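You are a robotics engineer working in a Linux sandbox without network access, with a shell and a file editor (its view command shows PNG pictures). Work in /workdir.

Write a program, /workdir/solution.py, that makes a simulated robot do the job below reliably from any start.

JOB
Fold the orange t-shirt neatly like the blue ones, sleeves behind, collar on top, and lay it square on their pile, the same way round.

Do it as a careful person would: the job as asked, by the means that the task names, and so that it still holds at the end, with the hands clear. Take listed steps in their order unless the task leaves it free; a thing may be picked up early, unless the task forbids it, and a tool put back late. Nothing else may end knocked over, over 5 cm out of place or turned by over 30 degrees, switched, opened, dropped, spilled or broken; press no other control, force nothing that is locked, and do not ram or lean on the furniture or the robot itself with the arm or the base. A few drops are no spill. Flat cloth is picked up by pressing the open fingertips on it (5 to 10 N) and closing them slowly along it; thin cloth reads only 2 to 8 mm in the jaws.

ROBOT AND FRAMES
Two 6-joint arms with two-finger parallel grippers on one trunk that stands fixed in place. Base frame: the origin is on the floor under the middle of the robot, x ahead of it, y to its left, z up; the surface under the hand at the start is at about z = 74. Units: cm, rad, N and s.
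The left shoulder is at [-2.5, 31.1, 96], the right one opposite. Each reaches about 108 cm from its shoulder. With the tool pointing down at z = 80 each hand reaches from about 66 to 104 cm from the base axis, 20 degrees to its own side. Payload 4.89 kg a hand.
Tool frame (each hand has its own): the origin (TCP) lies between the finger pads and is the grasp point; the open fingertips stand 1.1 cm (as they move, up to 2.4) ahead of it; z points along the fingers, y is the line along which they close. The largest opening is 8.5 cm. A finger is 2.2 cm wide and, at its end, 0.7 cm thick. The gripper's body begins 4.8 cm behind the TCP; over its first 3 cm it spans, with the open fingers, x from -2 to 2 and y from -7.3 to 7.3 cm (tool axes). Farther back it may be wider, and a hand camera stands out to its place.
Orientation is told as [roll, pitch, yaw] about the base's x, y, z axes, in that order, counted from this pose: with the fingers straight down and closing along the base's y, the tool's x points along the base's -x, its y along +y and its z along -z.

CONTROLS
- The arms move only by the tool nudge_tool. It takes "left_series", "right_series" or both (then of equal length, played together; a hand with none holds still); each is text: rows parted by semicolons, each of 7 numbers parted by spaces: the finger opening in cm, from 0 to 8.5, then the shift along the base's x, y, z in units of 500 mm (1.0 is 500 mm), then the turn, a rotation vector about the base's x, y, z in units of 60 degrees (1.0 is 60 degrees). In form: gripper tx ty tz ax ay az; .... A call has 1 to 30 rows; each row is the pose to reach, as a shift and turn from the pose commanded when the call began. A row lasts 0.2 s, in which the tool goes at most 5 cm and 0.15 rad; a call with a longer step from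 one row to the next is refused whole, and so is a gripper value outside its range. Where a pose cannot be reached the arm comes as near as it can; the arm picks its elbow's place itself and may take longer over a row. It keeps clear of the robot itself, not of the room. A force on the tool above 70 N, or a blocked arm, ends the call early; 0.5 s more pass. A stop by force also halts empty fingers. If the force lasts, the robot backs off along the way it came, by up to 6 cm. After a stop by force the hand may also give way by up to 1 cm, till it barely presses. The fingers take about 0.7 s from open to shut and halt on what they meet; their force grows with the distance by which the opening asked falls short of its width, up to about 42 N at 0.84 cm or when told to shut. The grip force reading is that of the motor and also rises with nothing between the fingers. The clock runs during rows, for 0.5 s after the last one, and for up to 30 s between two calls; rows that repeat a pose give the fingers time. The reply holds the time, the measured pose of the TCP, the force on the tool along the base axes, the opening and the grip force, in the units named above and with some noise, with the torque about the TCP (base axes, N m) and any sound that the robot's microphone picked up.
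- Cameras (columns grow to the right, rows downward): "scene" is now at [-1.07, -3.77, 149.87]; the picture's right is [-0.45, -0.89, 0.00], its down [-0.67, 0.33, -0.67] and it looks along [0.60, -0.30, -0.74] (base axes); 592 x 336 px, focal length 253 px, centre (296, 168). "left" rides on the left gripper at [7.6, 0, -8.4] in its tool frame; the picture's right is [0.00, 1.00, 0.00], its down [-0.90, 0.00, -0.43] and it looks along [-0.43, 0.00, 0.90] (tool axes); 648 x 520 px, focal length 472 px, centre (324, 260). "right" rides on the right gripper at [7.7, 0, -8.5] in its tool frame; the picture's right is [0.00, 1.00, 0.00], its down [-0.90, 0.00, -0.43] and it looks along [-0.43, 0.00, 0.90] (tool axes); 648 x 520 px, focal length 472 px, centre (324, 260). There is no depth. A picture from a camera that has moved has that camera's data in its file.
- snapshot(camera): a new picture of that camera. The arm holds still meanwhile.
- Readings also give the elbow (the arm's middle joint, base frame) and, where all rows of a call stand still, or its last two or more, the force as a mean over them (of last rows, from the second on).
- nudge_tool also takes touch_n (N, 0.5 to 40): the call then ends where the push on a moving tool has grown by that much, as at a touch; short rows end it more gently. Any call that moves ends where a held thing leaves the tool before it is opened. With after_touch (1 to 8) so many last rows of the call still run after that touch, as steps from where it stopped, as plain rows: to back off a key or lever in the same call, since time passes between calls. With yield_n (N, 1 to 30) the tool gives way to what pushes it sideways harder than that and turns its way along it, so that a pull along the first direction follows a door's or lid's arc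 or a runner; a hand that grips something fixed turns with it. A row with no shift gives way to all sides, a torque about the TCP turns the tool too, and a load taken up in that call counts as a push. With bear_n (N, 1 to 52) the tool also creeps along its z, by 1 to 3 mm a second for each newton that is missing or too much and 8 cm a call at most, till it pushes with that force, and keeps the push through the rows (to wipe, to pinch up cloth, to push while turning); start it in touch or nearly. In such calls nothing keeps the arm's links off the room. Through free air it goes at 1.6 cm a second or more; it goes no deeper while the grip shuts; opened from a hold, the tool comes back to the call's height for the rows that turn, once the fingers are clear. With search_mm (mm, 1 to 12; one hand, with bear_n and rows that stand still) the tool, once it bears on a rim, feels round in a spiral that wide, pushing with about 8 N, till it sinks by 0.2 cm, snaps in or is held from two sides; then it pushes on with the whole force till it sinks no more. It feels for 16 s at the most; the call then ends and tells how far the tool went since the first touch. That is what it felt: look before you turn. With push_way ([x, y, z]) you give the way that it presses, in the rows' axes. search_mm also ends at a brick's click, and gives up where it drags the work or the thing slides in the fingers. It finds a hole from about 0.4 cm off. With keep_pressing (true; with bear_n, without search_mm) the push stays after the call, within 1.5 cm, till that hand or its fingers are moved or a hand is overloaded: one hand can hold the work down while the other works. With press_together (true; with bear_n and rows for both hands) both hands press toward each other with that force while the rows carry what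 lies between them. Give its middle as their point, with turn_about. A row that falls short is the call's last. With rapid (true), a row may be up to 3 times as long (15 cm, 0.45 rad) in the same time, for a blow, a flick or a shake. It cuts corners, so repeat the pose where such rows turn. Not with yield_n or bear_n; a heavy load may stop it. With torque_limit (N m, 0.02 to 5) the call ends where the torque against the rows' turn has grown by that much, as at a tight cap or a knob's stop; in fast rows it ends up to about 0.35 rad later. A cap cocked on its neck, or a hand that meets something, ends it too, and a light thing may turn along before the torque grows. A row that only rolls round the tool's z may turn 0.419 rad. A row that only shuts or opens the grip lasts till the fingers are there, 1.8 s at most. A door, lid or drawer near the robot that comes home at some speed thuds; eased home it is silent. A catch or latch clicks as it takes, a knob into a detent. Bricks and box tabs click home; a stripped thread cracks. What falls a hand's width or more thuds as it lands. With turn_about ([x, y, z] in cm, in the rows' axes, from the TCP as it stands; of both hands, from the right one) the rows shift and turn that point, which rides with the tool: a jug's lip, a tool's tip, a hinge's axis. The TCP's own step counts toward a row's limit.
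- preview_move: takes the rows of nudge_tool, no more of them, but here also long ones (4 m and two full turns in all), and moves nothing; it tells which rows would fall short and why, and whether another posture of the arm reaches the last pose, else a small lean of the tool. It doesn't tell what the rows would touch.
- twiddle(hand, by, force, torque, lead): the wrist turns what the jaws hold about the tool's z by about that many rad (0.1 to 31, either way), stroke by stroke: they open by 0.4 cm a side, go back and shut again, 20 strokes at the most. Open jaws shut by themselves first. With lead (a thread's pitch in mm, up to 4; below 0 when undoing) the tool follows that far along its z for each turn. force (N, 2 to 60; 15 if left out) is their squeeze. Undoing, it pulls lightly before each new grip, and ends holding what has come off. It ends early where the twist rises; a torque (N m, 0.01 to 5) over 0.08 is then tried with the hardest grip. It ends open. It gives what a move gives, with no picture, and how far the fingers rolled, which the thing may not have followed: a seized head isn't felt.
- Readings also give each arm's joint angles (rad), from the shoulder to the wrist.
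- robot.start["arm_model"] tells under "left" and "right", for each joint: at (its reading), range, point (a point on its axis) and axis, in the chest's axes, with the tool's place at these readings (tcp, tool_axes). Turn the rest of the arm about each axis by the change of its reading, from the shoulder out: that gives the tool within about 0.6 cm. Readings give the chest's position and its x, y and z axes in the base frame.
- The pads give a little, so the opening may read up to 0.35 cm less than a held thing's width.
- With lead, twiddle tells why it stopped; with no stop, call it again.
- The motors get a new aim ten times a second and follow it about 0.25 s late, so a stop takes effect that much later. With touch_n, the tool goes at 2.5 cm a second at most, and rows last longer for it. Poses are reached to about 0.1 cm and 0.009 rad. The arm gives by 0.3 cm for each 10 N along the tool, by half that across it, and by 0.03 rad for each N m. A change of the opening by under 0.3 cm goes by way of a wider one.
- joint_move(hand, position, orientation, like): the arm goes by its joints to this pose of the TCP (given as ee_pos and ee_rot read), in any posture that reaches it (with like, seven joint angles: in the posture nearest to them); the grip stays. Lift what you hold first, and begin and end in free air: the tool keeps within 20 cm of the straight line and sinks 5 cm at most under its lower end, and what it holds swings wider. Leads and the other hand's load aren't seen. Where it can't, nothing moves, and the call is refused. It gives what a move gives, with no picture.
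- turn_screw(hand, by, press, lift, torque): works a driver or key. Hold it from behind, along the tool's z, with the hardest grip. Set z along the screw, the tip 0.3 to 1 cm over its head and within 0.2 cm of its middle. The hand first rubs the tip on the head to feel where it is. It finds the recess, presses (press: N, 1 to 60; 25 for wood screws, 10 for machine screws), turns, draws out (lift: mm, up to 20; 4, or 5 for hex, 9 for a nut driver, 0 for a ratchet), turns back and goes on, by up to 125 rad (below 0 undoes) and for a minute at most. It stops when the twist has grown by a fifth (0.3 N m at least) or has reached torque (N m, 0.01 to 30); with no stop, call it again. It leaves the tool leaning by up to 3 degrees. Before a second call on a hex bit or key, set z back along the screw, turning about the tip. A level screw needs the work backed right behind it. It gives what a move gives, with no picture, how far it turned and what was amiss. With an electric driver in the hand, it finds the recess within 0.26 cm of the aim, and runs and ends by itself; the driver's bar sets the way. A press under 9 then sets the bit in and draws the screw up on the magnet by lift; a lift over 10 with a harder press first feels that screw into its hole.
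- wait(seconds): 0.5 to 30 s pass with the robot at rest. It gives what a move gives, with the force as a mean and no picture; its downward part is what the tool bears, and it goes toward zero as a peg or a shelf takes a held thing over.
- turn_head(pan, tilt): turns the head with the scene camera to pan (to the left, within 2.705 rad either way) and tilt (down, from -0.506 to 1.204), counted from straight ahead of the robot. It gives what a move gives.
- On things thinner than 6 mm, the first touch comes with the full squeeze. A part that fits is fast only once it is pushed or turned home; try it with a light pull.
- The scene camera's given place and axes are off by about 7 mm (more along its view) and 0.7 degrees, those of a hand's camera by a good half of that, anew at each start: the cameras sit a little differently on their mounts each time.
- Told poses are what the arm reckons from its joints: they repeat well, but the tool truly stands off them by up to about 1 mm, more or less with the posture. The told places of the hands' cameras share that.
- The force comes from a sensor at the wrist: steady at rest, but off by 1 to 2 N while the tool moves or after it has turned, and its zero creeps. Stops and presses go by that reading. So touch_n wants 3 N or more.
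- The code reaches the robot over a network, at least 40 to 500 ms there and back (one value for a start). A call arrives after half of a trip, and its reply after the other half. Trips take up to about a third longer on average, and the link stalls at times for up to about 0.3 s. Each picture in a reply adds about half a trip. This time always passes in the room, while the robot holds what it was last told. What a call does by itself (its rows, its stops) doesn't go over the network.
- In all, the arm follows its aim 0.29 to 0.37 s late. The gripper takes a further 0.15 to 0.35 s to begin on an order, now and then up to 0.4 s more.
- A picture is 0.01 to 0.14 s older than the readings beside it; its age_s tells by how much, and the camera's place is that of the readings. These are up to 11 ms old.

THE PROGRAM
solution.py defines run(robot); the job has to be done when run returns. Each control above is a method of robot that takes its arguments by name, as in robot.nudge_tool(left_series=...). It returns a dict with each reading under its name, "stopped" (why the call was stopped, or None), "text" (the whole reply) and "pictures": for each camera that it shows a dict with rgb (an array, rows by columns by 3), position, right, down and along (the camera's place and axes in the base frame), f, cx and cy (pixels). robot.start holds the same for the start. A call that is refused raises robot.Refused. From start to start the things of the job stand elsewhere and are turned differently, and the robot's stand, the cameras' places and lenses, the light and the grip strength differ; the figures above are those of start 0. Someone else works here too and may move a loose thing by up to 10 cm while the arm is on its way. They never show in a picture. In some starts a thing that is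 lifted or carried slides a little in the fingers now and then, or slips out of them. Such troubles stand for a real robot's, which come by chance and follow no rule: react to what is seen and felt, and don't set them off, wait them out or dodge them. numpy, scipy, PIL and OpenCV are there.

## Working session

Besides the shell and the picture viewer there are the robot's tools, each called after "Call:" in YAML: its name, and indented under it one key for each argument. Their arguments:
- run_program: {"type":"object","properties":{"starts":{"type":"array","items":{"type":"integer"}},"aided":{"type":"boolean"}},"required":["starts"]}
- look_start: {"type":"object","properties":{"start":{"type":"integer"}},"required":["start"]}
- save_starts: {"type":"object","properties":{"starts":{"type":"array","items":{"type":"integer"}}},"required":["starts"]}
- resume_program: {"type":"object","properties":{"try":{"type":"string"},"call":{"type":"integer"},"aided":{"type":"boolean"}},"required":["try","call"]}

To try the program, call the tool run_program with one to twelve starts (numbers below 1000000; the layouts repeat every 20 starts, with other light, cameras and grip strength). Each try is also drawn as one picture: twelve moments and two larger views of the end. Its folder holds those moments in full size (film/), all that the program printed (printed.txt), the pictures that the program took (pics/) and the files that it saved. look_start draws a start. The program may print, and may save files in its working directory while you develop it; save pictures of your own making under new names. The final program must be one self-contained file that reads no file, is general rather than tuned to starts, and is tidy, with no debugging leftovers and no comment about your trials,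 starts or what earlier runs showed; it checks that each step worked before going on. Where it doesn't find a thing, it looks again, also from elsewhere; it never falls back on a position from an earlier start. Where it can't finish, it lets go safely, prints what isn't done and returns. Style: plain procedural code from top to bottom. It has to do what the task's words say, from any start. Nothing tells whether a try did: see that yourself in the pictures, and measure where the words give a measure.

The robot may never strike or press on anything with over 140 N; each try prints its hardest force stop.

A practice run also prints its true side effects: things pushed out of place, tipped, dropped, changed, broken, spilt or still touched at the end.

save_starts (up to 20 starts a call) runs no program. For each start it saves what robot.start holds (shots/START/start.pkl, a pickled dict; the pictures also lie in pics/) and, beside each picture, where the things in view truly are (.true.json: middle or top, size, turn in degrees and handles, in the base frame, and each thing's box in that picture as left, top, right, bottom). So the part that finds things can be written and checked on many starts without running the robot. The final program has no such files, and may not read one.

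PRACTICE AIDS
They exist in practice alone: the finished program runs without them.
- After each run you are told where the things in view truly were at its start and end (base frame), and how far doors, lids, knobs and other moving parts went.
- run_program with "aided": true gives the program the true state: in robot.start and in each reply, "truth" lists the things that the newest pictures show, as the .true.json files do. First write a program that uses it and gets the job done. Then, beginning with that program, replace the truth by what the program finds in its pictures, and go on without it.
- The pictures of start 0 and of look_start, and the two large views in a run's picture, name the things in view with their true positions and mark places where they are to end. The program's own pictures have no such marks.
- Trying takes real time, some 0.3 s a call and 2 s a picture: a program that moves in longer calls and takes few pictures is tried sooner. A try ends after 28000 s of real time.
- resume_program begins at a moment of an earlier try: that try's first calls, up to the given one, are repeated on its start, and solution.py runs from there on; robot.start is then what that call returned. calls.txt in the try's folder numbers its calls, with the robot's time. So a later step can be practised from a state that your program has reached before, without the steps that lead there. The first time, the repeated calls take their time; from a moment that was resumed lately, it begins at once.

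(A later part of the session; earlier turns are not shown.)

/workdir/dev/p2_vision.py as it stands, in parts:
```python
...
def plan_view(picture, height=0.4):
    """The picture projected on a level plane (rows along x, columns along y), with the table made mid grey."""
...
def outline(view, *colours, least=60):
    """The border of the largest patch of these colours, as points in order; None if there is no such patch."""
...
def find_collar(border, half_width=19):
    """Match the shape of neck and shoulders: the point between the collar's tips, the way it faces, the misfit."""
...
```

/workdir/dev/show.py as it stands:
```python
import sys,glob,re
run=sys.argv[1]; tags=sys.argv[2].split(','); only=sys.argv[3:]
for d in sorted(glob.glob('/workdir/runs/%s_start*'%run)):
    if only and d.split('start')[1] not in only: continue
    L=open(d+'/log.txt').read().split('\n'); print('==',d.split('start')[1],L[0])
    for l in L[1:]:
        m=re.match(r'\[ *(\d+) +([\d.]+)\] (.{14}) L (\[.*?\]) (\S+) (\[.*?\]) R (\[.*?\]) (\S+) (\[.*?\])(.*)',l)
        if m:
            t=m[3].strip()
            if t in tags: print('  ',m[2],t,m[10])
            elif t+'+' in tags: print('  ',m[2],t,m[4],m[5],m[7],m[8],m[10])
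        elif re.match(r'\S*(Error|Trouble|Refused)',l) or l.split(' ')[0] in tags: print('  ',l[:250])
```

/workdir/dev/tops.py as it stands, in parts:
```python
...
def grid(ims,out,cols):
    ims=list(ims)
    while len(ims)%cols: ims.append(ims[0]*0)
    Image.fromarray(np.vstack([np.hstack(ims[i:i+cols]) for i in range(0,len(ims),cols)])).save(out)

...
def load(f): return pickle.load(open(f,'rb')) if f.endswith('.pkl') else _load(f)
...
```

```bash
cd /workdir/dev; cat p4_pile.py; echo ------; cat x_full.py; echo ------; cat variants.py; echo -----; cat build.py; echo ----; cat dbg.py; echo ----; cat x_run.py
```

```text
# ---------------------------------------------------------------- onto the pile

def corner_of(border, angle, span):
    """The outline's far left corner, seen along this heading, from its edges within this span of it."""
    local = border @ axes(angle).T
    return local[abs(local - local[local.sum(1).argmax()]).max(1) < span].max(0) @ axes(angle)


def towing_spot(box, border, inside):
    """A point this far inside the folded shirt's near right corner."""
    return corner_of(border, box[1] + 180, 6) + inside * way(box[1] + 40)


def towing_path(hitch, box, goal):
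    """The way of the hitch that tows the shirt to a goal box, its headings on the way, and the last steering angle.

    The shirt follows its corner like a trailer whose axle lies a little beyond its middle. While its rear climbs
    the pile, it trails to one side.
    """
    diagonal = heading(within(box, hitch))
    axle = 1.3 * np.linalg.norm(hitch - box[0])

    def curve(first, last, length):
        steering = np.linspace(first, last, 24)
        turns = np.degrees(np.sin(np.radians(steering)) * length / 24 / axle)
        angles = box[1] + np.cumsum(turns)
        aside = np.interp(np.linspace(length, 0, 24), [18, 24], [V['aside'], 0])
        return hitch + np.cumsum(way(angles - turns / 2 + diagonal - aside + steering).T, 0) * length / 24, angles

    def misfit(guess):
        path, angles = curve(*guess)
        centre = carried(box[0], (hitch, box[1]), (path[-1], angles[-1]))
        return np.r_[centre - goal[0], 0.3 * (angles[-1] - goal[1]), 0.008 * guess[:2]]

    best = least_squares(misfit, [-10, -10, 1 + np.linalg.norm(goal[0] - box[0])], bounds=([-40, -40, 0], [40, 40, 200])).x
    now['steer'] = best
    return *curve(*best), best[1]


def swung(box, spot, turn):
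    """Where the pile goes when a finger that presses on this spot turns it."""
    pivot = box[0] - 270 * (spot - box[0]) / np.sum((spot - box[0]) ** 2)
    return (carried(box[0], (pivot, 0), (pivot, turn)), box[1] + turn, *box[2:])


def swing_plan(box, border):
    """The spot on the pile and the least turn that allow a gentle tow and leave room round the shirt."""
    pile, plans = pile_box(), []
    for across in (0, 5, 10):
        spot = on(pile, pile[2] / 2 - 4 - across / 8, across)
        for turn in range(0, 56, 2):
            goal = swung(pile, spot, turn)
            gaps = (abs(within(goal, np.r_[border, [towing_spot(box, border, -2)]])) - np.array(goal[2:]) / 2).max(1)
            if turn and (gaps.min() < 1.5 or gaps[-1] < 3.5):
                break
            excess = max(0, V['last'] - towing_path(towing_spot(box, border, 3.1), box, goal)[2])
            plans.append((excess + 1.5 * across - 0.01 * turn, tuple(spot), turn))
            if not excess:
                break
    _, spot, turn = min(plans)
    note('swing', _, within(pile, np.array(spot)), turn)
    return np.array(spot), turn


def turn_pile_toward(box, border):
    """Press on the pile near its collar and draw that end toward the folded shirt."""
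    look_at_pile()
    pile = pile_box()
    room.setdefault("home", pile)
    spot, turn = swing_plan(box, border)
    if turn < 4:
        return
    travel({"right": [pose("right", spot, height, 0, 0.0) for height in (14, PILE_TOP + 1)]}, rest=2)
    zero = force_zero("right")
    travel({"right": [pose("right", spot, PILE_TOP - 0.2, 0)]})
    spots = [carried(spot, pile, swung(pile, spot, part)) for part in np.arange(-6, turn + 6, 2).clip(0, turn + 1)]
    play({"right": [pose("right", point, PILE_TOP - 0.2, 0, 0.0) for point in spots]}, bear_n=float(np.clip(9 + zero, 1, 40)))
    log('swung', zero)
    travel({"right": [shifted("right", [0, 0, 10])]})
    room["pile"] = carried(room["pile"], pile, swung(pile, spot, turn))
    log('expected', *pile_box())
    look_at_pile()


def towed_heading(hitch, angle, tail):
    """Look down at the towed shirt's trailing corner, which lay at tail from the hitch, and tell its heading by that."""
    expected = on((hitch, angle), *tail)
    tip, turn = above(expected + [1, 4], 36), leaning(38, -100) * yawed(80)
    tip[0] = min(tip[0], 78)
    while extension("left", tip, pointing(turn)) > REACH:
        tip[1] += 1
    travel({"left": [(tip, turn, 8.5)]})
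    picture = picture_from("left")
    border = outline(plan_view(picture, 2), "orange")
    found = angle
    for _ in range(0 if border is None else 3):
        found = angle + wrap(heading(corner_of(border, found, 18) - hitch) - heading(tail) - angle)
    log('watch', hitch, angle, found - angle, tail, np.linalg.norm(corner_of(border, found, 18) - hitch) - np.linalg.norm(tail))
    return found if abs(found - angle) < 12 else angle


def tow(box, border, lift):
    """Take the folded shirt by its near right corner and draw it, that corner raised, on to the pile."""
    for inside in (4.9, 6.2):
        if not holds("right"):
            spot, hitch = towing_spot(box, border, inside), towing_spot(box, border, inside - 1.8)
            surface = 0.4 + PILE_TOP * (depth_in(room["pile"], [spot])[0] > 0)
            pinch({"right": (spot, box[1] + 35, -10)}, opening=inside + 1.1, surface=surface, tilt=12)
    check_hold("right")
    tail = within((hitch, box[1]), corner_of(border, box[1], 18))
    poses = [shifted("right", [0, 0, 4])]
    for stop in (*V['stops'], 0):
        path, angles, _ = towing_path(hitch, box, pile_box())
        note('steering', now['steer'], angles[-1] - pile_box()[1])
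        path[:, 1] = np.maximum(path[:, 1], room["wall"] + 7)
        to_go = np.linalg.norm(path - path[-1], axis=1)
        if stop and to_go[0] < stop + 4:
            continue
        heights = np.interp(to_go, [0, 1.5, 4.5, 16, 30, 48, 62], [PILE_TOP + 1.5, PILE_TOP + 4, lift, lift, V['entry'], V['entry'], 5])
        leg = np.flatnonzero(to_go >= stop)[::-max(1, int(50 / (1 + to_go[0])))][::-1]
        travel({"right": poses + [pose("right", path[i], heights[i], angles[i] - 55) for i in leg]})
        check_hold("right")
        if stop:
            angle = towed_heading(path[leg[-1]], angles[leg[-1]], tail)
            box, hitch, poses = (carried(box[0], (hitch, box[1]), (path[leg[-1]], angle)), angle), path[leg[-1]], []
    let_go({"right": angles[-1] - 145}, 5)


def push_pile_home():
    """Push the pile low on its near or left side, along the line that takes it back to where it stood."""
    pile, home = pile_box(), room["home"]
    shift, turn = home[0] - pile[0], home[1] - pile[1]
    slant = wrap(heading(shift) - pile[1] - turn / 2 + 45) - 45
    side, depth, half = (0, pile[2] / 2, pile[3] / 2) if slant > -45 else (-90, pile[3] / 2, pile[2] / 2)
    slant = np.radians(np.clip(slant - side, -35, 35))
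    aside = -(170 * np.radians(turn) / np.linalg.norm(shift) + depth * np.sin(slant)) / np.cos(slant)
    aside = np.clip(aside, 5 - half, half - 5)

    def station(part, gap, height):
        toward = pile[1] + side + part * turn
        spot = on((pile[0] + part * shift, toward), -depth - gap, aside)
        return pose("right", spot, height, toward + 90 if side else toward, 0.0, 28 if side else 0, toward)

    travel({"right": [station(0, 5, 12), station(0, 5, 2), station(0, 4, 0.5)]})
    travel({"right": [station(part, 1.2, 0.5) for part in (0, 0.3, 0.65, 1)]}, step=1.2)
    log('pushed', side, np.degrees(slant), aside)
    travel({"right": [station(1, 3, 0.5), station(1, 6, 12)]})
    room["pile"] = carried(room["pile"], pile, home)


def pile_is_home():
    pile = pile_box()
    home = room.get("home", pile)
    return np.linalg.norm(home[0] - pile[0]) < 3 and abs(home[1] - pile[1]) < 10


def restore_pile():
    for _ in range(3):
        if not pile_is_home():
            try:
                push_pile_home()
            except Trouble as trouble:
                print("Pushing the pile back:", trouble)
                travel({"right": [shifted("right", [0, 0, 12])]})
            look_at_pile()


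def look_at_result():
    """The shirt's box and outline on the pile, and what is amiss with it."""
    view = plan_view(look_at_pile(), PILE_TOP + 1.5)
    pile, size = pile_box(), folded_size()
    box, border = shirt_in(view, pile[1])
    faults, local = faults_of(view, box, border, *size), within(pile, border)
    overhang = np.r_[local.max(0) - size / 2, -local.min(0) - size / 2]
    log('end', within(pile, box[0]), box[1] - pile[1], box[2], box[3], overhang)
    if abs(overhang).max() > 2.7 or abs(box[1] - pile[1]) > 7:
        faults.append("the shirt is not square on the pile")
    return box, border, faults


def lay_on_pile(box, border):
    """Tow the folded shirt on to the pile, again if it falls short; gives what is amiss in the end."""
    turn_pile_toward(box, border)
    for lift in (V['lift'], 15, 17):
        try:
            tow(box, border, lift)
        except Trouble as trouble:
            print("Towing the shirt:", trouble)
            log('trouble', trouble)
            let_go({"right": pile_box()[1] - 145}, 6)
            box, border = shirt_in(plan_view(look_down_at(tip_of("right")[:2] + 18 * way(75), 30), 3), box[1] - 15)
            insist(["the folded shirt has come apart"] * bool(area(border) < 0.75 * folded_size().prod()))
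            continue
        box, border, _ = look_at_result()
        if within(pile_box(), box[0]) @ way(38) < 1.8:
            break
    restore_pile()
    return look_at_result()[2]


# ---------------------------------------------------------------- the job

def start_over():
    """Drop the shirt loosely in the free middle of the table; gives the way to its longest end."""
    toward = put_down()
    if toward is None:
        border = overview("orange", 1.5)[1]
        spots = (border[::10] + middle(border)) / 2
        spot = spots[(np.minimum(depth_in(border, spots), 6) + np.minimum(abs(depth_in(room["pile"], spots)), 5)
                      + np.minimum(spots[:, 0] - room["front"], 12)).argmax()]
        pinch({"right": (spot, 90, 0)}, opening=7, surface=1 + PILE_TOP * (depth_in(room["pile"], [spot])[0] > 0), even=True)
        toward = put_down()
    restore_pile()
    return toward
------

def trial():
    now['last attempt'] = False
    survey()
    note('faults', lay_on_pile(*fold_in_half(*fold_sides(open_out(None)))))
    r = now['robot'].snapshot(camera='right'); note('truth', r.get('truth'))
    import pickle; pickle.dump(dict(r['pictures']['right']), open('final.pkl', 'wb'))
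    if V['again']:
        log('again'); V['rounds'] = 4
        open_out(start_over()); log('reopened')
------
V=dict(rounds=5,strict=0,again=0,dB=2.0,dtop=3.0,taper=1.2,slack=2.5,end=-2,d=1.3,last=-5,entry=10.5,lift=12,bite=3,drop=2,w=0.5,lead=10,stops=(32,20,10),aside=11,ease=0.7,dL=0.7)
A=dict(again=1)
VARIANTS={40:dict(A),42:dict(last=-12),44:dict(A,ease=0.3),45:dict(),46:dict(A,last=-12),48:dict(A),50:dict(A,ease=0.3),
51:dict(bite=3.25),54:dict(A,bite=3.25),55:dict(last=-12,bite=3.25),57:dict(A,bite=3.25),59:dict(A,ease=0.3)}
-----
import pickle,sys
exec(open('variants.py').read())
L={}
for n in VARIANTS:
    s=pickle.load(open('../shots/%d/start.pkl'%n,'rb')); L[n]=[round(float(x),2) for x in list(s['right_ee_pos'])+list(s['left_ee_pos'])]
t=''.join(open(f).read() for f in ('p0_head.py','p1_motion.py','p2_vision.py','dbg.py'))+'LAYOUTS = %r\nV = %r\nVARIANTS = %r\n'%(L,V,VARIANTS)+''.join(open(f).read() for f in ('p3_steps.py','p4_pile.py',sys.argv[1],'x_run.py'))
open('../solution.py','w').write(t); compile(t,'s','exec'); print(sorted(VARIANTS))
----
import time
T0 = time.time()
def note(*a):
    with open('log.txt', 'a') as f:
        f.write(' '.join(str(np.round(x, 1).tolist()) if isinstance(x, (np.ndarray, float, np.floating)) else str(x) for x in a) + '\n')
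def log(tag, *a):
    r = now['reading']
    note('[%5.0f %5.1f] %-14s' % (time.time() - T0, r['clock'], tag), 'L', tip_of('left'), '%.2f' % r['left_width'], r['left_contact_force'], 'R', tip_of('right'), '%.2f' % r['right_width'], r['right_contact_force'], *a)
def peek(c='scene'):
    return now['robot'].snapshot(camera=c)['pictures'][c]
def layout():
    v = np.r_[now['robot'].start['right_ee_pos'], now['robot'].start['left_ee_pos']]
    return min(LAYOUTS, key=lambda i: np.linalg.norm(v - LAYOUTS[i]))
def begin(robot):
    now.update(robot=robot, reading=robot.start, base={'left': np.array([6., 42, 96]), 'right': np.array([6., -42, 96])})
    if 'left_ee_pos' not in robot.start: ask('wait', seconds=0.5)
    now['opening'] = {h: (0.0 if now['reading'][h + '_width'] < 2.5 else min(8.5, now['reading'][h + '_width'])) for h in HANDS}
    V.update(VARIANTS.get(layout(), {})); note(layout(), VARIANTS.get(layout()))
----

def run(robot):
    begin(robot)
    try:
        trial()
    except Exception as e:
        import traceback
        note(traceback.format_exc()[-700:]); log('trouble'); peek()
```

```bash
cd /workdir/dev; cat c2.py; cat sum.sh; cat ev.py; cat m1.py; cat mock.py; ls ../runs | tail -15; ls ../runs/021_start42 ../runs/021_start42/pics; python3 c2.py 021 40 44 45 46 48 50
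```

```text
from tops import *
run=sys.argv[1]; N=sys.argv[2:]
s=5 if len(N)<9 else 4
a=[upright(pics(run,n)[6],1.0,52,(76,38),s) for n in N]
b=[upright(pics(run,n)[7],1.8,55,(48,38),s) for n in N]
c=[upright(final(run,n),5.4,5,(48,38),s) for n in N]
Image.fromarray(np.vstack([np.hstack(r) for r in (a,b,c)])).save('/tmp/a.png')
python3 show.py $1 span,measures,faults,watch,end,trouble,again,trail,diagonal,collar,reopened | sed -E 's/watch  \[[^]]*\] [-0-9.]* ([-0-9.]*) .*/w \1/; s/measures/m/; s/collar  \[[^]]*\]/collar/; s/<run_path>.Trouble/T T/' | awk '/^==/{printf "\n%s\n",$0;next}{$1=($1=="faults"?"F":"");printf "%s |",$0}'; python3 show.py $1 tried+ | awk '/^==/{printf " %s:",$2} /tried/{printf " %s",$6}'; echo
from tops import *
import re
exec(''.join(open(f).read() for f in ('variants.py','p0_head.py','p1_motion.py','p2_vision.py','p3_steps.py','p4_pile.py')))
run=sys.argv[1]
for d in sorted(glob.glob(f'../runs/{run}_start*')):
    n=d.split('start')[1]; t=[l for l in open(d+'/log.txt') if l.startswith('truth')]
    if not t: continue
    T=eval(t[-1][6:]); o=[x for x in T if 'orange' in x['name']][0]; b=max([x for x in T if 'blue' in x['name']],key=lambda x:x['centre'][2])
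    P=(np.array(b['centre'][:2]),b['yaw']+90); half=np.array(b['size'][1::-1])/2
    l=within(P,outline(plan_view(load(final(run,n)),5.2),'orange')); c=within(P,np.array(o['corners'])[:,:2])
    e=np.r_[l.max(0)-half,-l.min(0)-half]; e2=np.r_[c.max(0)-half,-c.min(0)-half]
    print(n,'far,left,near,right',e.round(1),'| true corners',e2.round(1),'neck',within(P,np.array(o['neck'][:2])).round(1),'top',o['top_z'],b['size'])
from mock import *
import os,glob
for n in map(int,sys.argv[1:]):
    G={}; exec(open('../solution.py').read(),G); G['note']=lambda *a: print(n,*[np.round(x,1).tolist() if isinstance(x,(np.ndarray,float)) else x for x in a if not isinstance(x,list)])
    G['peek']=lambda *a:None; G['follow_pile']=lambda v,p:p
    fp=G['find_print']; calls=[]
    G['find_print']=lambda v,b: b if calls else None
    r=max((sorted(glob.glob('../runs/%s_start%d/pics/*right.png'%k)) for k in (('010',n%20),('012',n%20),('013',n%20+20),('015',n%20+40))),key=lambda p:min(len(p),3))
    pics=[r[1],r[2],r[1],'../runs/005_start1/pics/008_left.png',shirt(G,(58,-48),-140),shirt(G,(105,-30),2)]
    sp=G['strip_place']
    def onp(x,y,t):
        return lambda: (lambda g: shirt(G,G['on']((G['on'](g,x,y),g[1]+t),18,0),g[1]+t,14,29))(G['pile_box']())
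    def place():
        calls.append(1)
        c,a=sp(); pics.extend([shirt(G,c,a,13.5),shirt(G,c-3*G['way'](a),a+2,14,28.5),r[2],r[2],onp(19,27,14),onp(14,16,3),onp(8,7,0),onp(0,0,0),onp(0,0,0),onp(0,0,0),onp(0,0,0),onp(0,0,0),onp(0,0,0)]); return c,a
    G['strip_place']=place
    so=G["start_over"]
    def again():
        pics[:]=[onp(0,0,0),r[1],'../runs/005_start1/pics/008_left.png',shirt(G,(58,-48),-140)]; calls.clear(); return so()
    G["start_over"]=again
    G['run'](Robot(n,pics,G))
"""Kinematic stand-in: checks row limits and reach, replays given pictures."""
import pickle, numpy as np, sys
from scipy.spatial.transform import Rotation as R
from vis import load
class Robot:
    class Refused(Exception): pass
    def __init__(s, n, pics, G):
        s.start = pickle.load(open('../shots/%d/start.pkl' % n, 'rb')); s.r = dict(s.start); s.pics = pics; s.G = G
    def nudge_tool(s, **k):
        r = dict(s.r)
        for h in ('left', 'right'):
            if h + '_series' not in k: continue
            rows = np.array([[float(x) for x in t.split()] for t in k[h + '_series'].split(';')]); assert len(rows) <= 30
            if 'touch_n' in k: rows = rows[:max(1, len(rows) // 2)]
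            p0, r0 = np.array(r[h + '_ee_pos']), R.from_euler('xyz', r[h + '_ee_rot']); p, q = p0, r0; worst = 0
            for w in rows:
                p1, q1 = p0 + w[1:4] * 50, R.from_rotvec(w[4:] * np.pi / 3) * r0
                m = 3 if k.get('rapid') else 1
                assert np.linalg.norm(p1 - p) <= 5 * m and (q1 * q.inv()).magnitude() <= .15 * m and 0 <= w[0] <= 8.5, (p1 - p, w)
                p, q = p1, q1; a = q.apply([0, 0, -1]); e = s.G['extension'](h, p + 2.4 * a, a)
                if e > worst: worst, at = e, p
            if worst > 81.5: print('   REACH', h, round(worst, 1), at.round())
            r[h + '_ee_pos'], r[h + '_ee_rot'], r[h + '_width'] = list(p), list(q.as_euler('xyz')), max(w[0], .5)
        r['clock'] += .2 * len(rows) + .8; s.r = r; return r
    def wait(s, seconds): s.r['clock'] += seconds; return s.r
    def turn_head(s, **k): return s.r
    def snapshot(s, camera):
        if camera == 'scene': return {'pictures': {'scene': None}}
        f = s.pics.pop(0); f = f() if callable(f) else f; return {'pictures': {camera: load(f) if isinstance(f, str) else synth(f)}}
def synth(poly):
    import cv2
    im = np.full((900, 900, 3), 128, 'u1'); p = dict(position=np.array([60, -45, 574.]), right=np.array([0, -1., 0]), down=np.array([-1., 0, 0]), along=np.array([0, 0, -1.]), f=2500, cx=450, cy=450)
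    cv2.fillPoly(im, [np.int32(np.c_[450 - (poly[:, 1] + 45) * 5, 450 - (poly[:, 0] - 60) * 5])], (200, 80, 30)); p['rgb'] = im; return p
def shirt(G, c, ang, half=99, low=0):
    H = G['HALF_SHIRT']; P = G['polyline'](np.r_[H, H[::-1] * [1, -1]]); P[:, 1] = P[:, 1].clip(-half, half); P[:, 0] = P[:, 0].clip(low, 99) - 65
    return P @ G['axes'](ang) + c
020_start53
020_start55
020_start56
021_start40
021_start42
021_start44
021_start45
021_start46
021_start48
021_start50
021_start51
021_start54
021_start55
021_start57
021_start59
../runs/021_start42:
calls.txt
film
film.png
log.txt
pics
printed.txt
solution.py

../runs/021_start42/pics:
000_left.json
000_left.png
000_right.json
000_right.png
000_scene.json
000_scene.png
002_right.json
002_right.png
005_right.json
005_right.png
007_right.json
007_right.png
016_left.json
016_left.png
029_right.json
029_right.png
038_scene.json
038_scene.png
```

View /tmp/a.png

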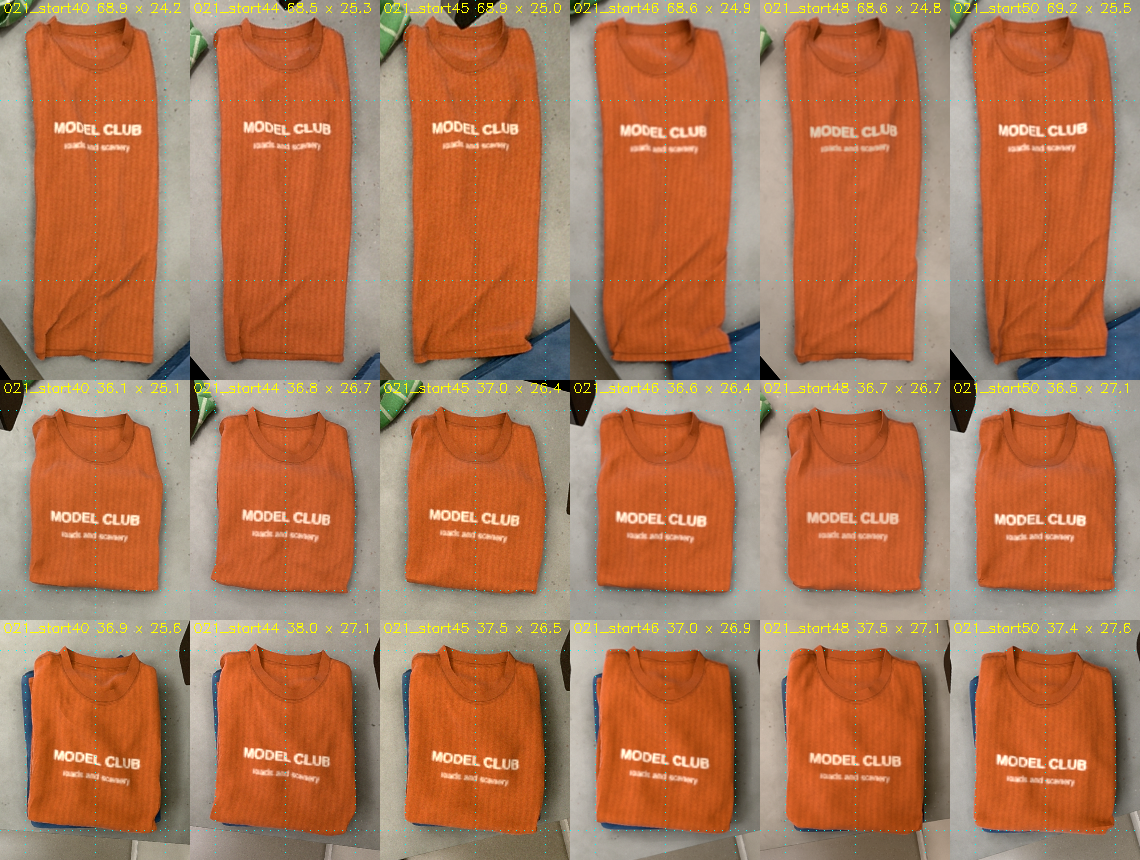

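```bash
cd /workdir/dev; for r in 019 020 021; do for d in ../runs/${r}_start*; do echo -n "$(basename $d): "; grep -E "tried|hung|trouble" $d/log.txt | sed -E 's/^\[[^]]*\] ([a-z]+) +L \[[^]]*\] ([0-9.]+) .* R \[[^]]*\] ([0-9.]+) .*/\1 \2 \3/' | head -4 | tr '\n' '|'; head -1 $d/log.txt | cut -c1-80; done; done; cat tops.py; cat show.py
```

```text
019_start40: 40 {'slack': 2}
019_start41: 41 {'lift': 10, 'stride': 2}
019_start42: trouble 0.00 0.31|42 {'slack': 2, 'stride': 2}
019_start43: 43 {'entry': 11}
019_start44: trouble 0.05 0.35|44 {'slack': 2, 'lift': 14}
019_start45: trouble 8.51 0.00|45 {}
019_start47: 47 {'slack': 2, 'stride': 2}
019_start48: trouble 0.00 0.35|48 {'lift': 10}
019_start49: trouble 0.00 0.00|49 {'slack': 2}
019_start51: 51 {'stride': 2}
019_start52: 52 {'slack': 2, 'entry': 11, 'stride': 2}
019_start56: trouble 8.48 0.03|56 {'lift': 14, 'stride': 2}
020_start40: tried 0.51 0.33|hung 0.48 0.33|40 {}
020_start42: tried 0.00 0.31|tried 0.20 0.31|hung 0.20 0.31|42 {'drop': 0, 'w': 0.35}
020_start44: tried 0.25 0.35|hung 0.25 0.33|44 {'bite': 3.5}
020_start45: tried 0.25 0.40|hung 0.25 0.40|trouble 0.25 8.51|45 {'drop': 0, 'w': 0.35, 'lead': 14}
020_start46: tried 0.27 0.27|hung 0.27 0.27|46 {'lead': 14}
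020_start47: tried 0.35 0.43|hung 0.32 0.43|47 {'drop': 0, 'w': 0.35, 'bite': 3.5}
020_start48: tried 0.19 0.29|hung 0.19 0.29|48 {'lead': 14}
020_start49: tried 0.36 0.40|hung 0.36 0.40|49 {'drop': 0, 'w': 0.35}
020_start51: tried 0.30 0.42|hung 0.30 0.42|51 {'bite': 3.5}
020_start53: tried 0.37 0.48|hung 0.37 0.48|53 {'drop': 0, 'w': 0.35, 'bite': 3.5}
020_start55: tried 0.20 0.27|hung 0.20 0.27|55 {}
020_start56: tried 0.59 0.31|hung 0.56 0.31|56 {'drop': 0, 'w': 0.35, 'lead': 14}
021_start40: tried 0.27 0.39|hung 0.27 0.39|trouble 8.52 8.52|40 {'again': 1}
021_start42: tried 0.14 0.31|trouble 0.00 0.31|42 {'last': -12}
021_start44: tried 0.28 0.35|hung 0.28 0.35|trouble 0.00 0.47|trouble 8.53 8.53|44 {'again': 1, 'ease': 0.3}
021_start45: tried 0.25 0.44|hung 0.25 0.44|45 {}
021_start46: tried 0.23 0.27|hung 0.23 0.27|46 {'again': 1, 'last': -12}
021_start48: tried 0.26 0.32|hung 0.26 0.32|trouble 8.51 8.51|48 {'again': 1}
021_start50: tried 0.24 0.35|hung 0.24 0.35|trouble 8.50 8.50|50 {'again': 1, 'ease': 0.3}
021_start51: tried 0.34 0.61|hung 0.30 0.61|51 {'bite': 3.25}
021_start54: tried 0.21 0.44|hung 0.21 0.44|trouble 8.47 8.51|54 {'again': 1, 'bite': 3.25}
021_start55: tried 0.20 0.32|hung 0.20 0.32|55 {'last': -12, 'bite': 3.25}
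021_start57: tried 0.23 0.34|hung 0.23 0.34|trouble 8.51 8.51|57 {'again': 1, 'bite': 3.25}
021_start59: tried 0.23 0.37|hung 0.23 0.37|trouble 8.51 8.49|59 {'again': 1, 'ease': 0.3}
import sys,glob
from vis import *
def tops(files,out,cols=4,s=4,x=(110,15),y=(20,-100),z=74.4):
    ims=[]
    for f in files:
        im=top(load(f),z,x,y,s); im=np.clip(im*(150/np.percentile(im[im.max(2)>45],75)),0,255).astype('u1'); cv2.putText(im,f.split('runs/')[-1].replace('/pics',''),(30,im.shape[0]-5),0,.45,(0,255,255),1); ims.append(im)
    while len(ims)%cols: ims.append(ims[0]*0)
    Image.fromarray(np.vstack([np.hstack(ims[i:i+cols]) for i in range(0,len(ims),cols)])).save(out)
def crops(items,out,cols=4,s=7,size=(60,60)):
    """items: (file,z); centred on the orange patch"""
    ims=[]
    for f,z in items:
        p=load(f); v=top(p,z,(120,10),(30,-125),2).astype(float); m=(v[...,0]>1.6*v[...,1]+5)&(v[...,0]>2.2*v[...,2])
        r,c=np.nonzero(m); cx,cy=(120-np.median(r)/2,30-np.median(c)/2) if len(r) else (60,-80)
        cx,cy=int(cx),int(cy)
        im=top(p,z,(cx+size[0]//2,cx-size[0]//2),(cy+size[1]//2,cy-size[1]//2),s); im=np.clip(im*(170/np.percentile(im[im.max(2)>45],80)),0,255).astype('u1'); cv2.putText(im,f.split('runs/')[-1].replace('/pics',''),(30,im.shape[0]-5),0,.45,(0,255,255),1); ims.append(im)
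    while len(ims)%cols: ims.append(ims[0]*0)
    Image.fromarray(np.vstack([np.hstack(ims[i:i+cols]) for i in range(0,len(ims),cols)])).save(out)
def pics(run,n,cam='right'): return sorted(glob.glob(f'../runs/{run}_start{n}/pics/*{cam}.png'))
G={}; exec(open('p0_head.py').read()+open('p1_motion.py').read()+open('p2_vision.py').read(),G)
def upright(f,z,near,size=(76,44),s=8):
    p=load(f); view=G['plan_view'](p,z); b=G['outline'](view,'orange'); box=G['fit_box'](b,near)
    a,c=np.meshgrid(np.arange(size[0]/2,-size[0]/2,-1/s),np.arange(size[1]/2,-size[1]/2,-1/s),indexing='ij')
    xy=box[0]+np.stack([a,c],-1)@G['axes'](box[1]); P=np.dstack([xy,np.full(a.shape,74+z)])-p['position']
    d=P@p['along']; im=cv2.remap(p['rgb'],np.float32(P@p['right']/d*p['f']+p['cx']-.5),np.float32(P@p['down']/d*p['f']+p['cy']-.5),cv2.INTER_CUBIC)
    im=np.clip(im*(200/np.percentile(im[...,0],80)),0,255).astype('u1'); h,w=im.shape[:2]
    for k in (-14,0,14): 
        for r in range(0,h,8): cv2.circle(im,(int(w/2+k*s),r),0,(0,255,255),1)
    for k in (-18,18):
        for r in range(0,w,8): cv2.circle(im,(r,int(h/2+k*s)),0,(0,255,255),1)
    cv2.putText(im,f.split('runs/')[-1].split('/')[0]+' %.1f x %.1f  %.0f'%(box[2],box[3],box[1]),(3,12),0,.45,(255,255,0),1); return im
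def grid(ims,out,cols):
    ims=list(ims)
    while len(ims)%cols: ims.append(ims[0]*0)
    Image.fromarray(np.vstack([np.hstack(ims[i:i+cols]) for i in range(0,len(ims),cols)])).save(out)

import pickle,os
_load=load
def load(f): return pickle.load(open(f,'rb')) if f.endswith('.pkl') else _load(f)
def final(run,n):
    f=f'../runs/{run}_start{n}/final.pkl'; return f if os.path.exists(f) else pics(run,n)[-1]
import sys,glob,re
run=sys.argv[1]; tags=sys.argv[2].split(','); only=sys.argv[3:]
for d in sorted(glob.glob('/workdir/runs/%s_start*'%run)):
    if only and d.split('start')[1] not in only: continue
    L=open(d+'/log.txt').read().split('\n'); print('==',d.split('start')[1],L[0])
    for l in L[1:]:
        m=re.match(r'\[ *(\d+) +([\d.]+)\] (.{14}) L (\[.*?\]) (\S+) (\[.*?\]) R (\[.*?\]) (\S+) (\[.*?\])(.*)',l)
        if m:
            t=m[3].strip()
            if t in tags: print('  ',m[2],t,m[10])
            elif t+'+' in tags: print('  ',m[2],t,m[4],m[5],m[7],m[8],m[10])
        elif re.match(r'\S*(Error|Trouble|Refused)',l) or l.split(' ')[0] in tags: print('  ',l[:250])
```

```bash
cd /workdir/dev; cat > c5.py <<'E'
from tops import *
exec(''.join(open(f).read() for f in ('variants.py','p0_head.py','p1_motion.py','p2_vision.py')))
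import json
run=sys.argv[1]; rows=[]
for n in sys.argv[2:]:
    P=[p for p in sorted(glob.glob(f'../runs/{run}_start{n}/pics/*right.png')) if load(p)['position'][2]>150]
    P=P[3:] if run=='021' else P
    r=[cv2.resize(np.uint8(plan_view(load(p)).clip(0,255))[::-1,::-1][60:,100:-60],None,fx=.4,fy=.4,interpolation=cv2.INTER_AREA) for p in P[:6]]
    for im in r[:1]: cv2.putText(im,n,(5,15),0,.5,(255,255,0))
    r+=[np.zeros_like(r[0])]*(6-len(r)); rows.append(np.hstack(r))
Image.fromarray(np.vstack(rows)).save('/tmp/a.png')
E
python3 c5.py 021 40 44 46 48 50 54 57 59
```

```text
(no output)
```

View /tmp/a.png

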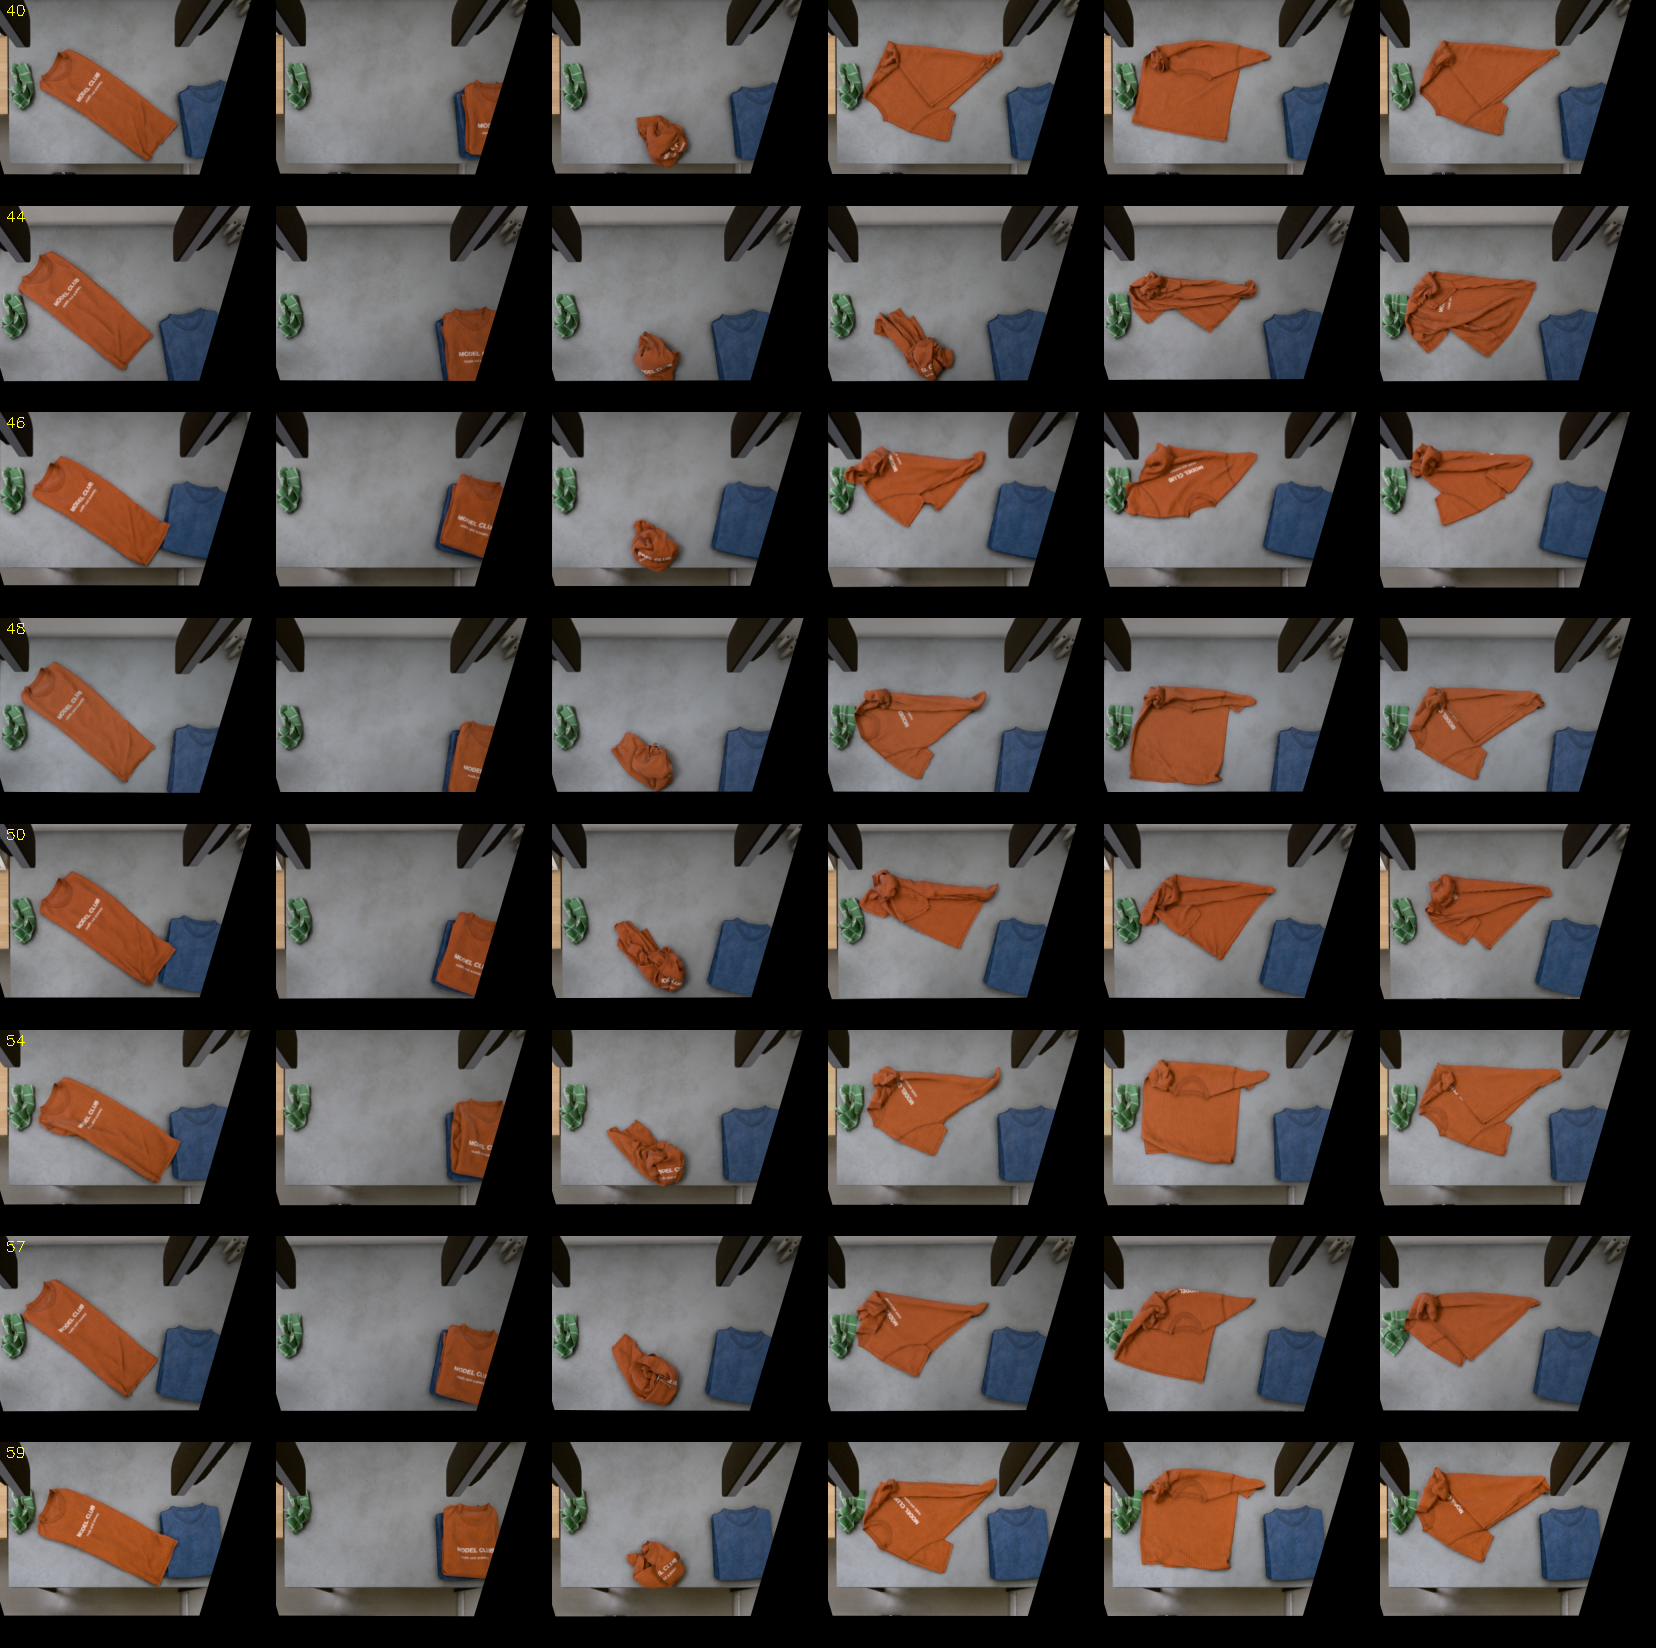

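```bash
cd /workdir/dev; cat > c6.py <<'E'
from tops import *
exec(''.join(open(f).read() for f in ('variants.py','p0_head.py','p1_motion.py','p2_vision.py')))
ims=[]
for n,k in [(40,2),(48,2),(54,2),(40,1),(40,6),(40,7),(40,8),(40,9),(54,6),(54,7),(54,8),(54,9),(46,7),(46,8),(46,9),(59,9)]:
    P=[p for p in sorted(glob.glob(f'../runs/021_start{n}/pics/*right.png')) if load(p)['position'][2]>150]
    v=plan_view(load(P[k])); b=outline(v,'orange'); c=find_collar(b)
    im=cv2.resize(np.uint8((v*1.2).clip(0,255))[::-1,::-1][130:,170:-170],None,fx=.75,fy=.75,interpolation=cv2.INTER_AREA)
    cv2.putText(im,f'{n} {k} {c[1]:.0f} {c[2]:.2f}',(5,15),0,.5,(255,255,0)); ims.append(im)
grid(ims,'/tmp/a.png',4)
E
python3 c6.py
```

```text
(no output)
```

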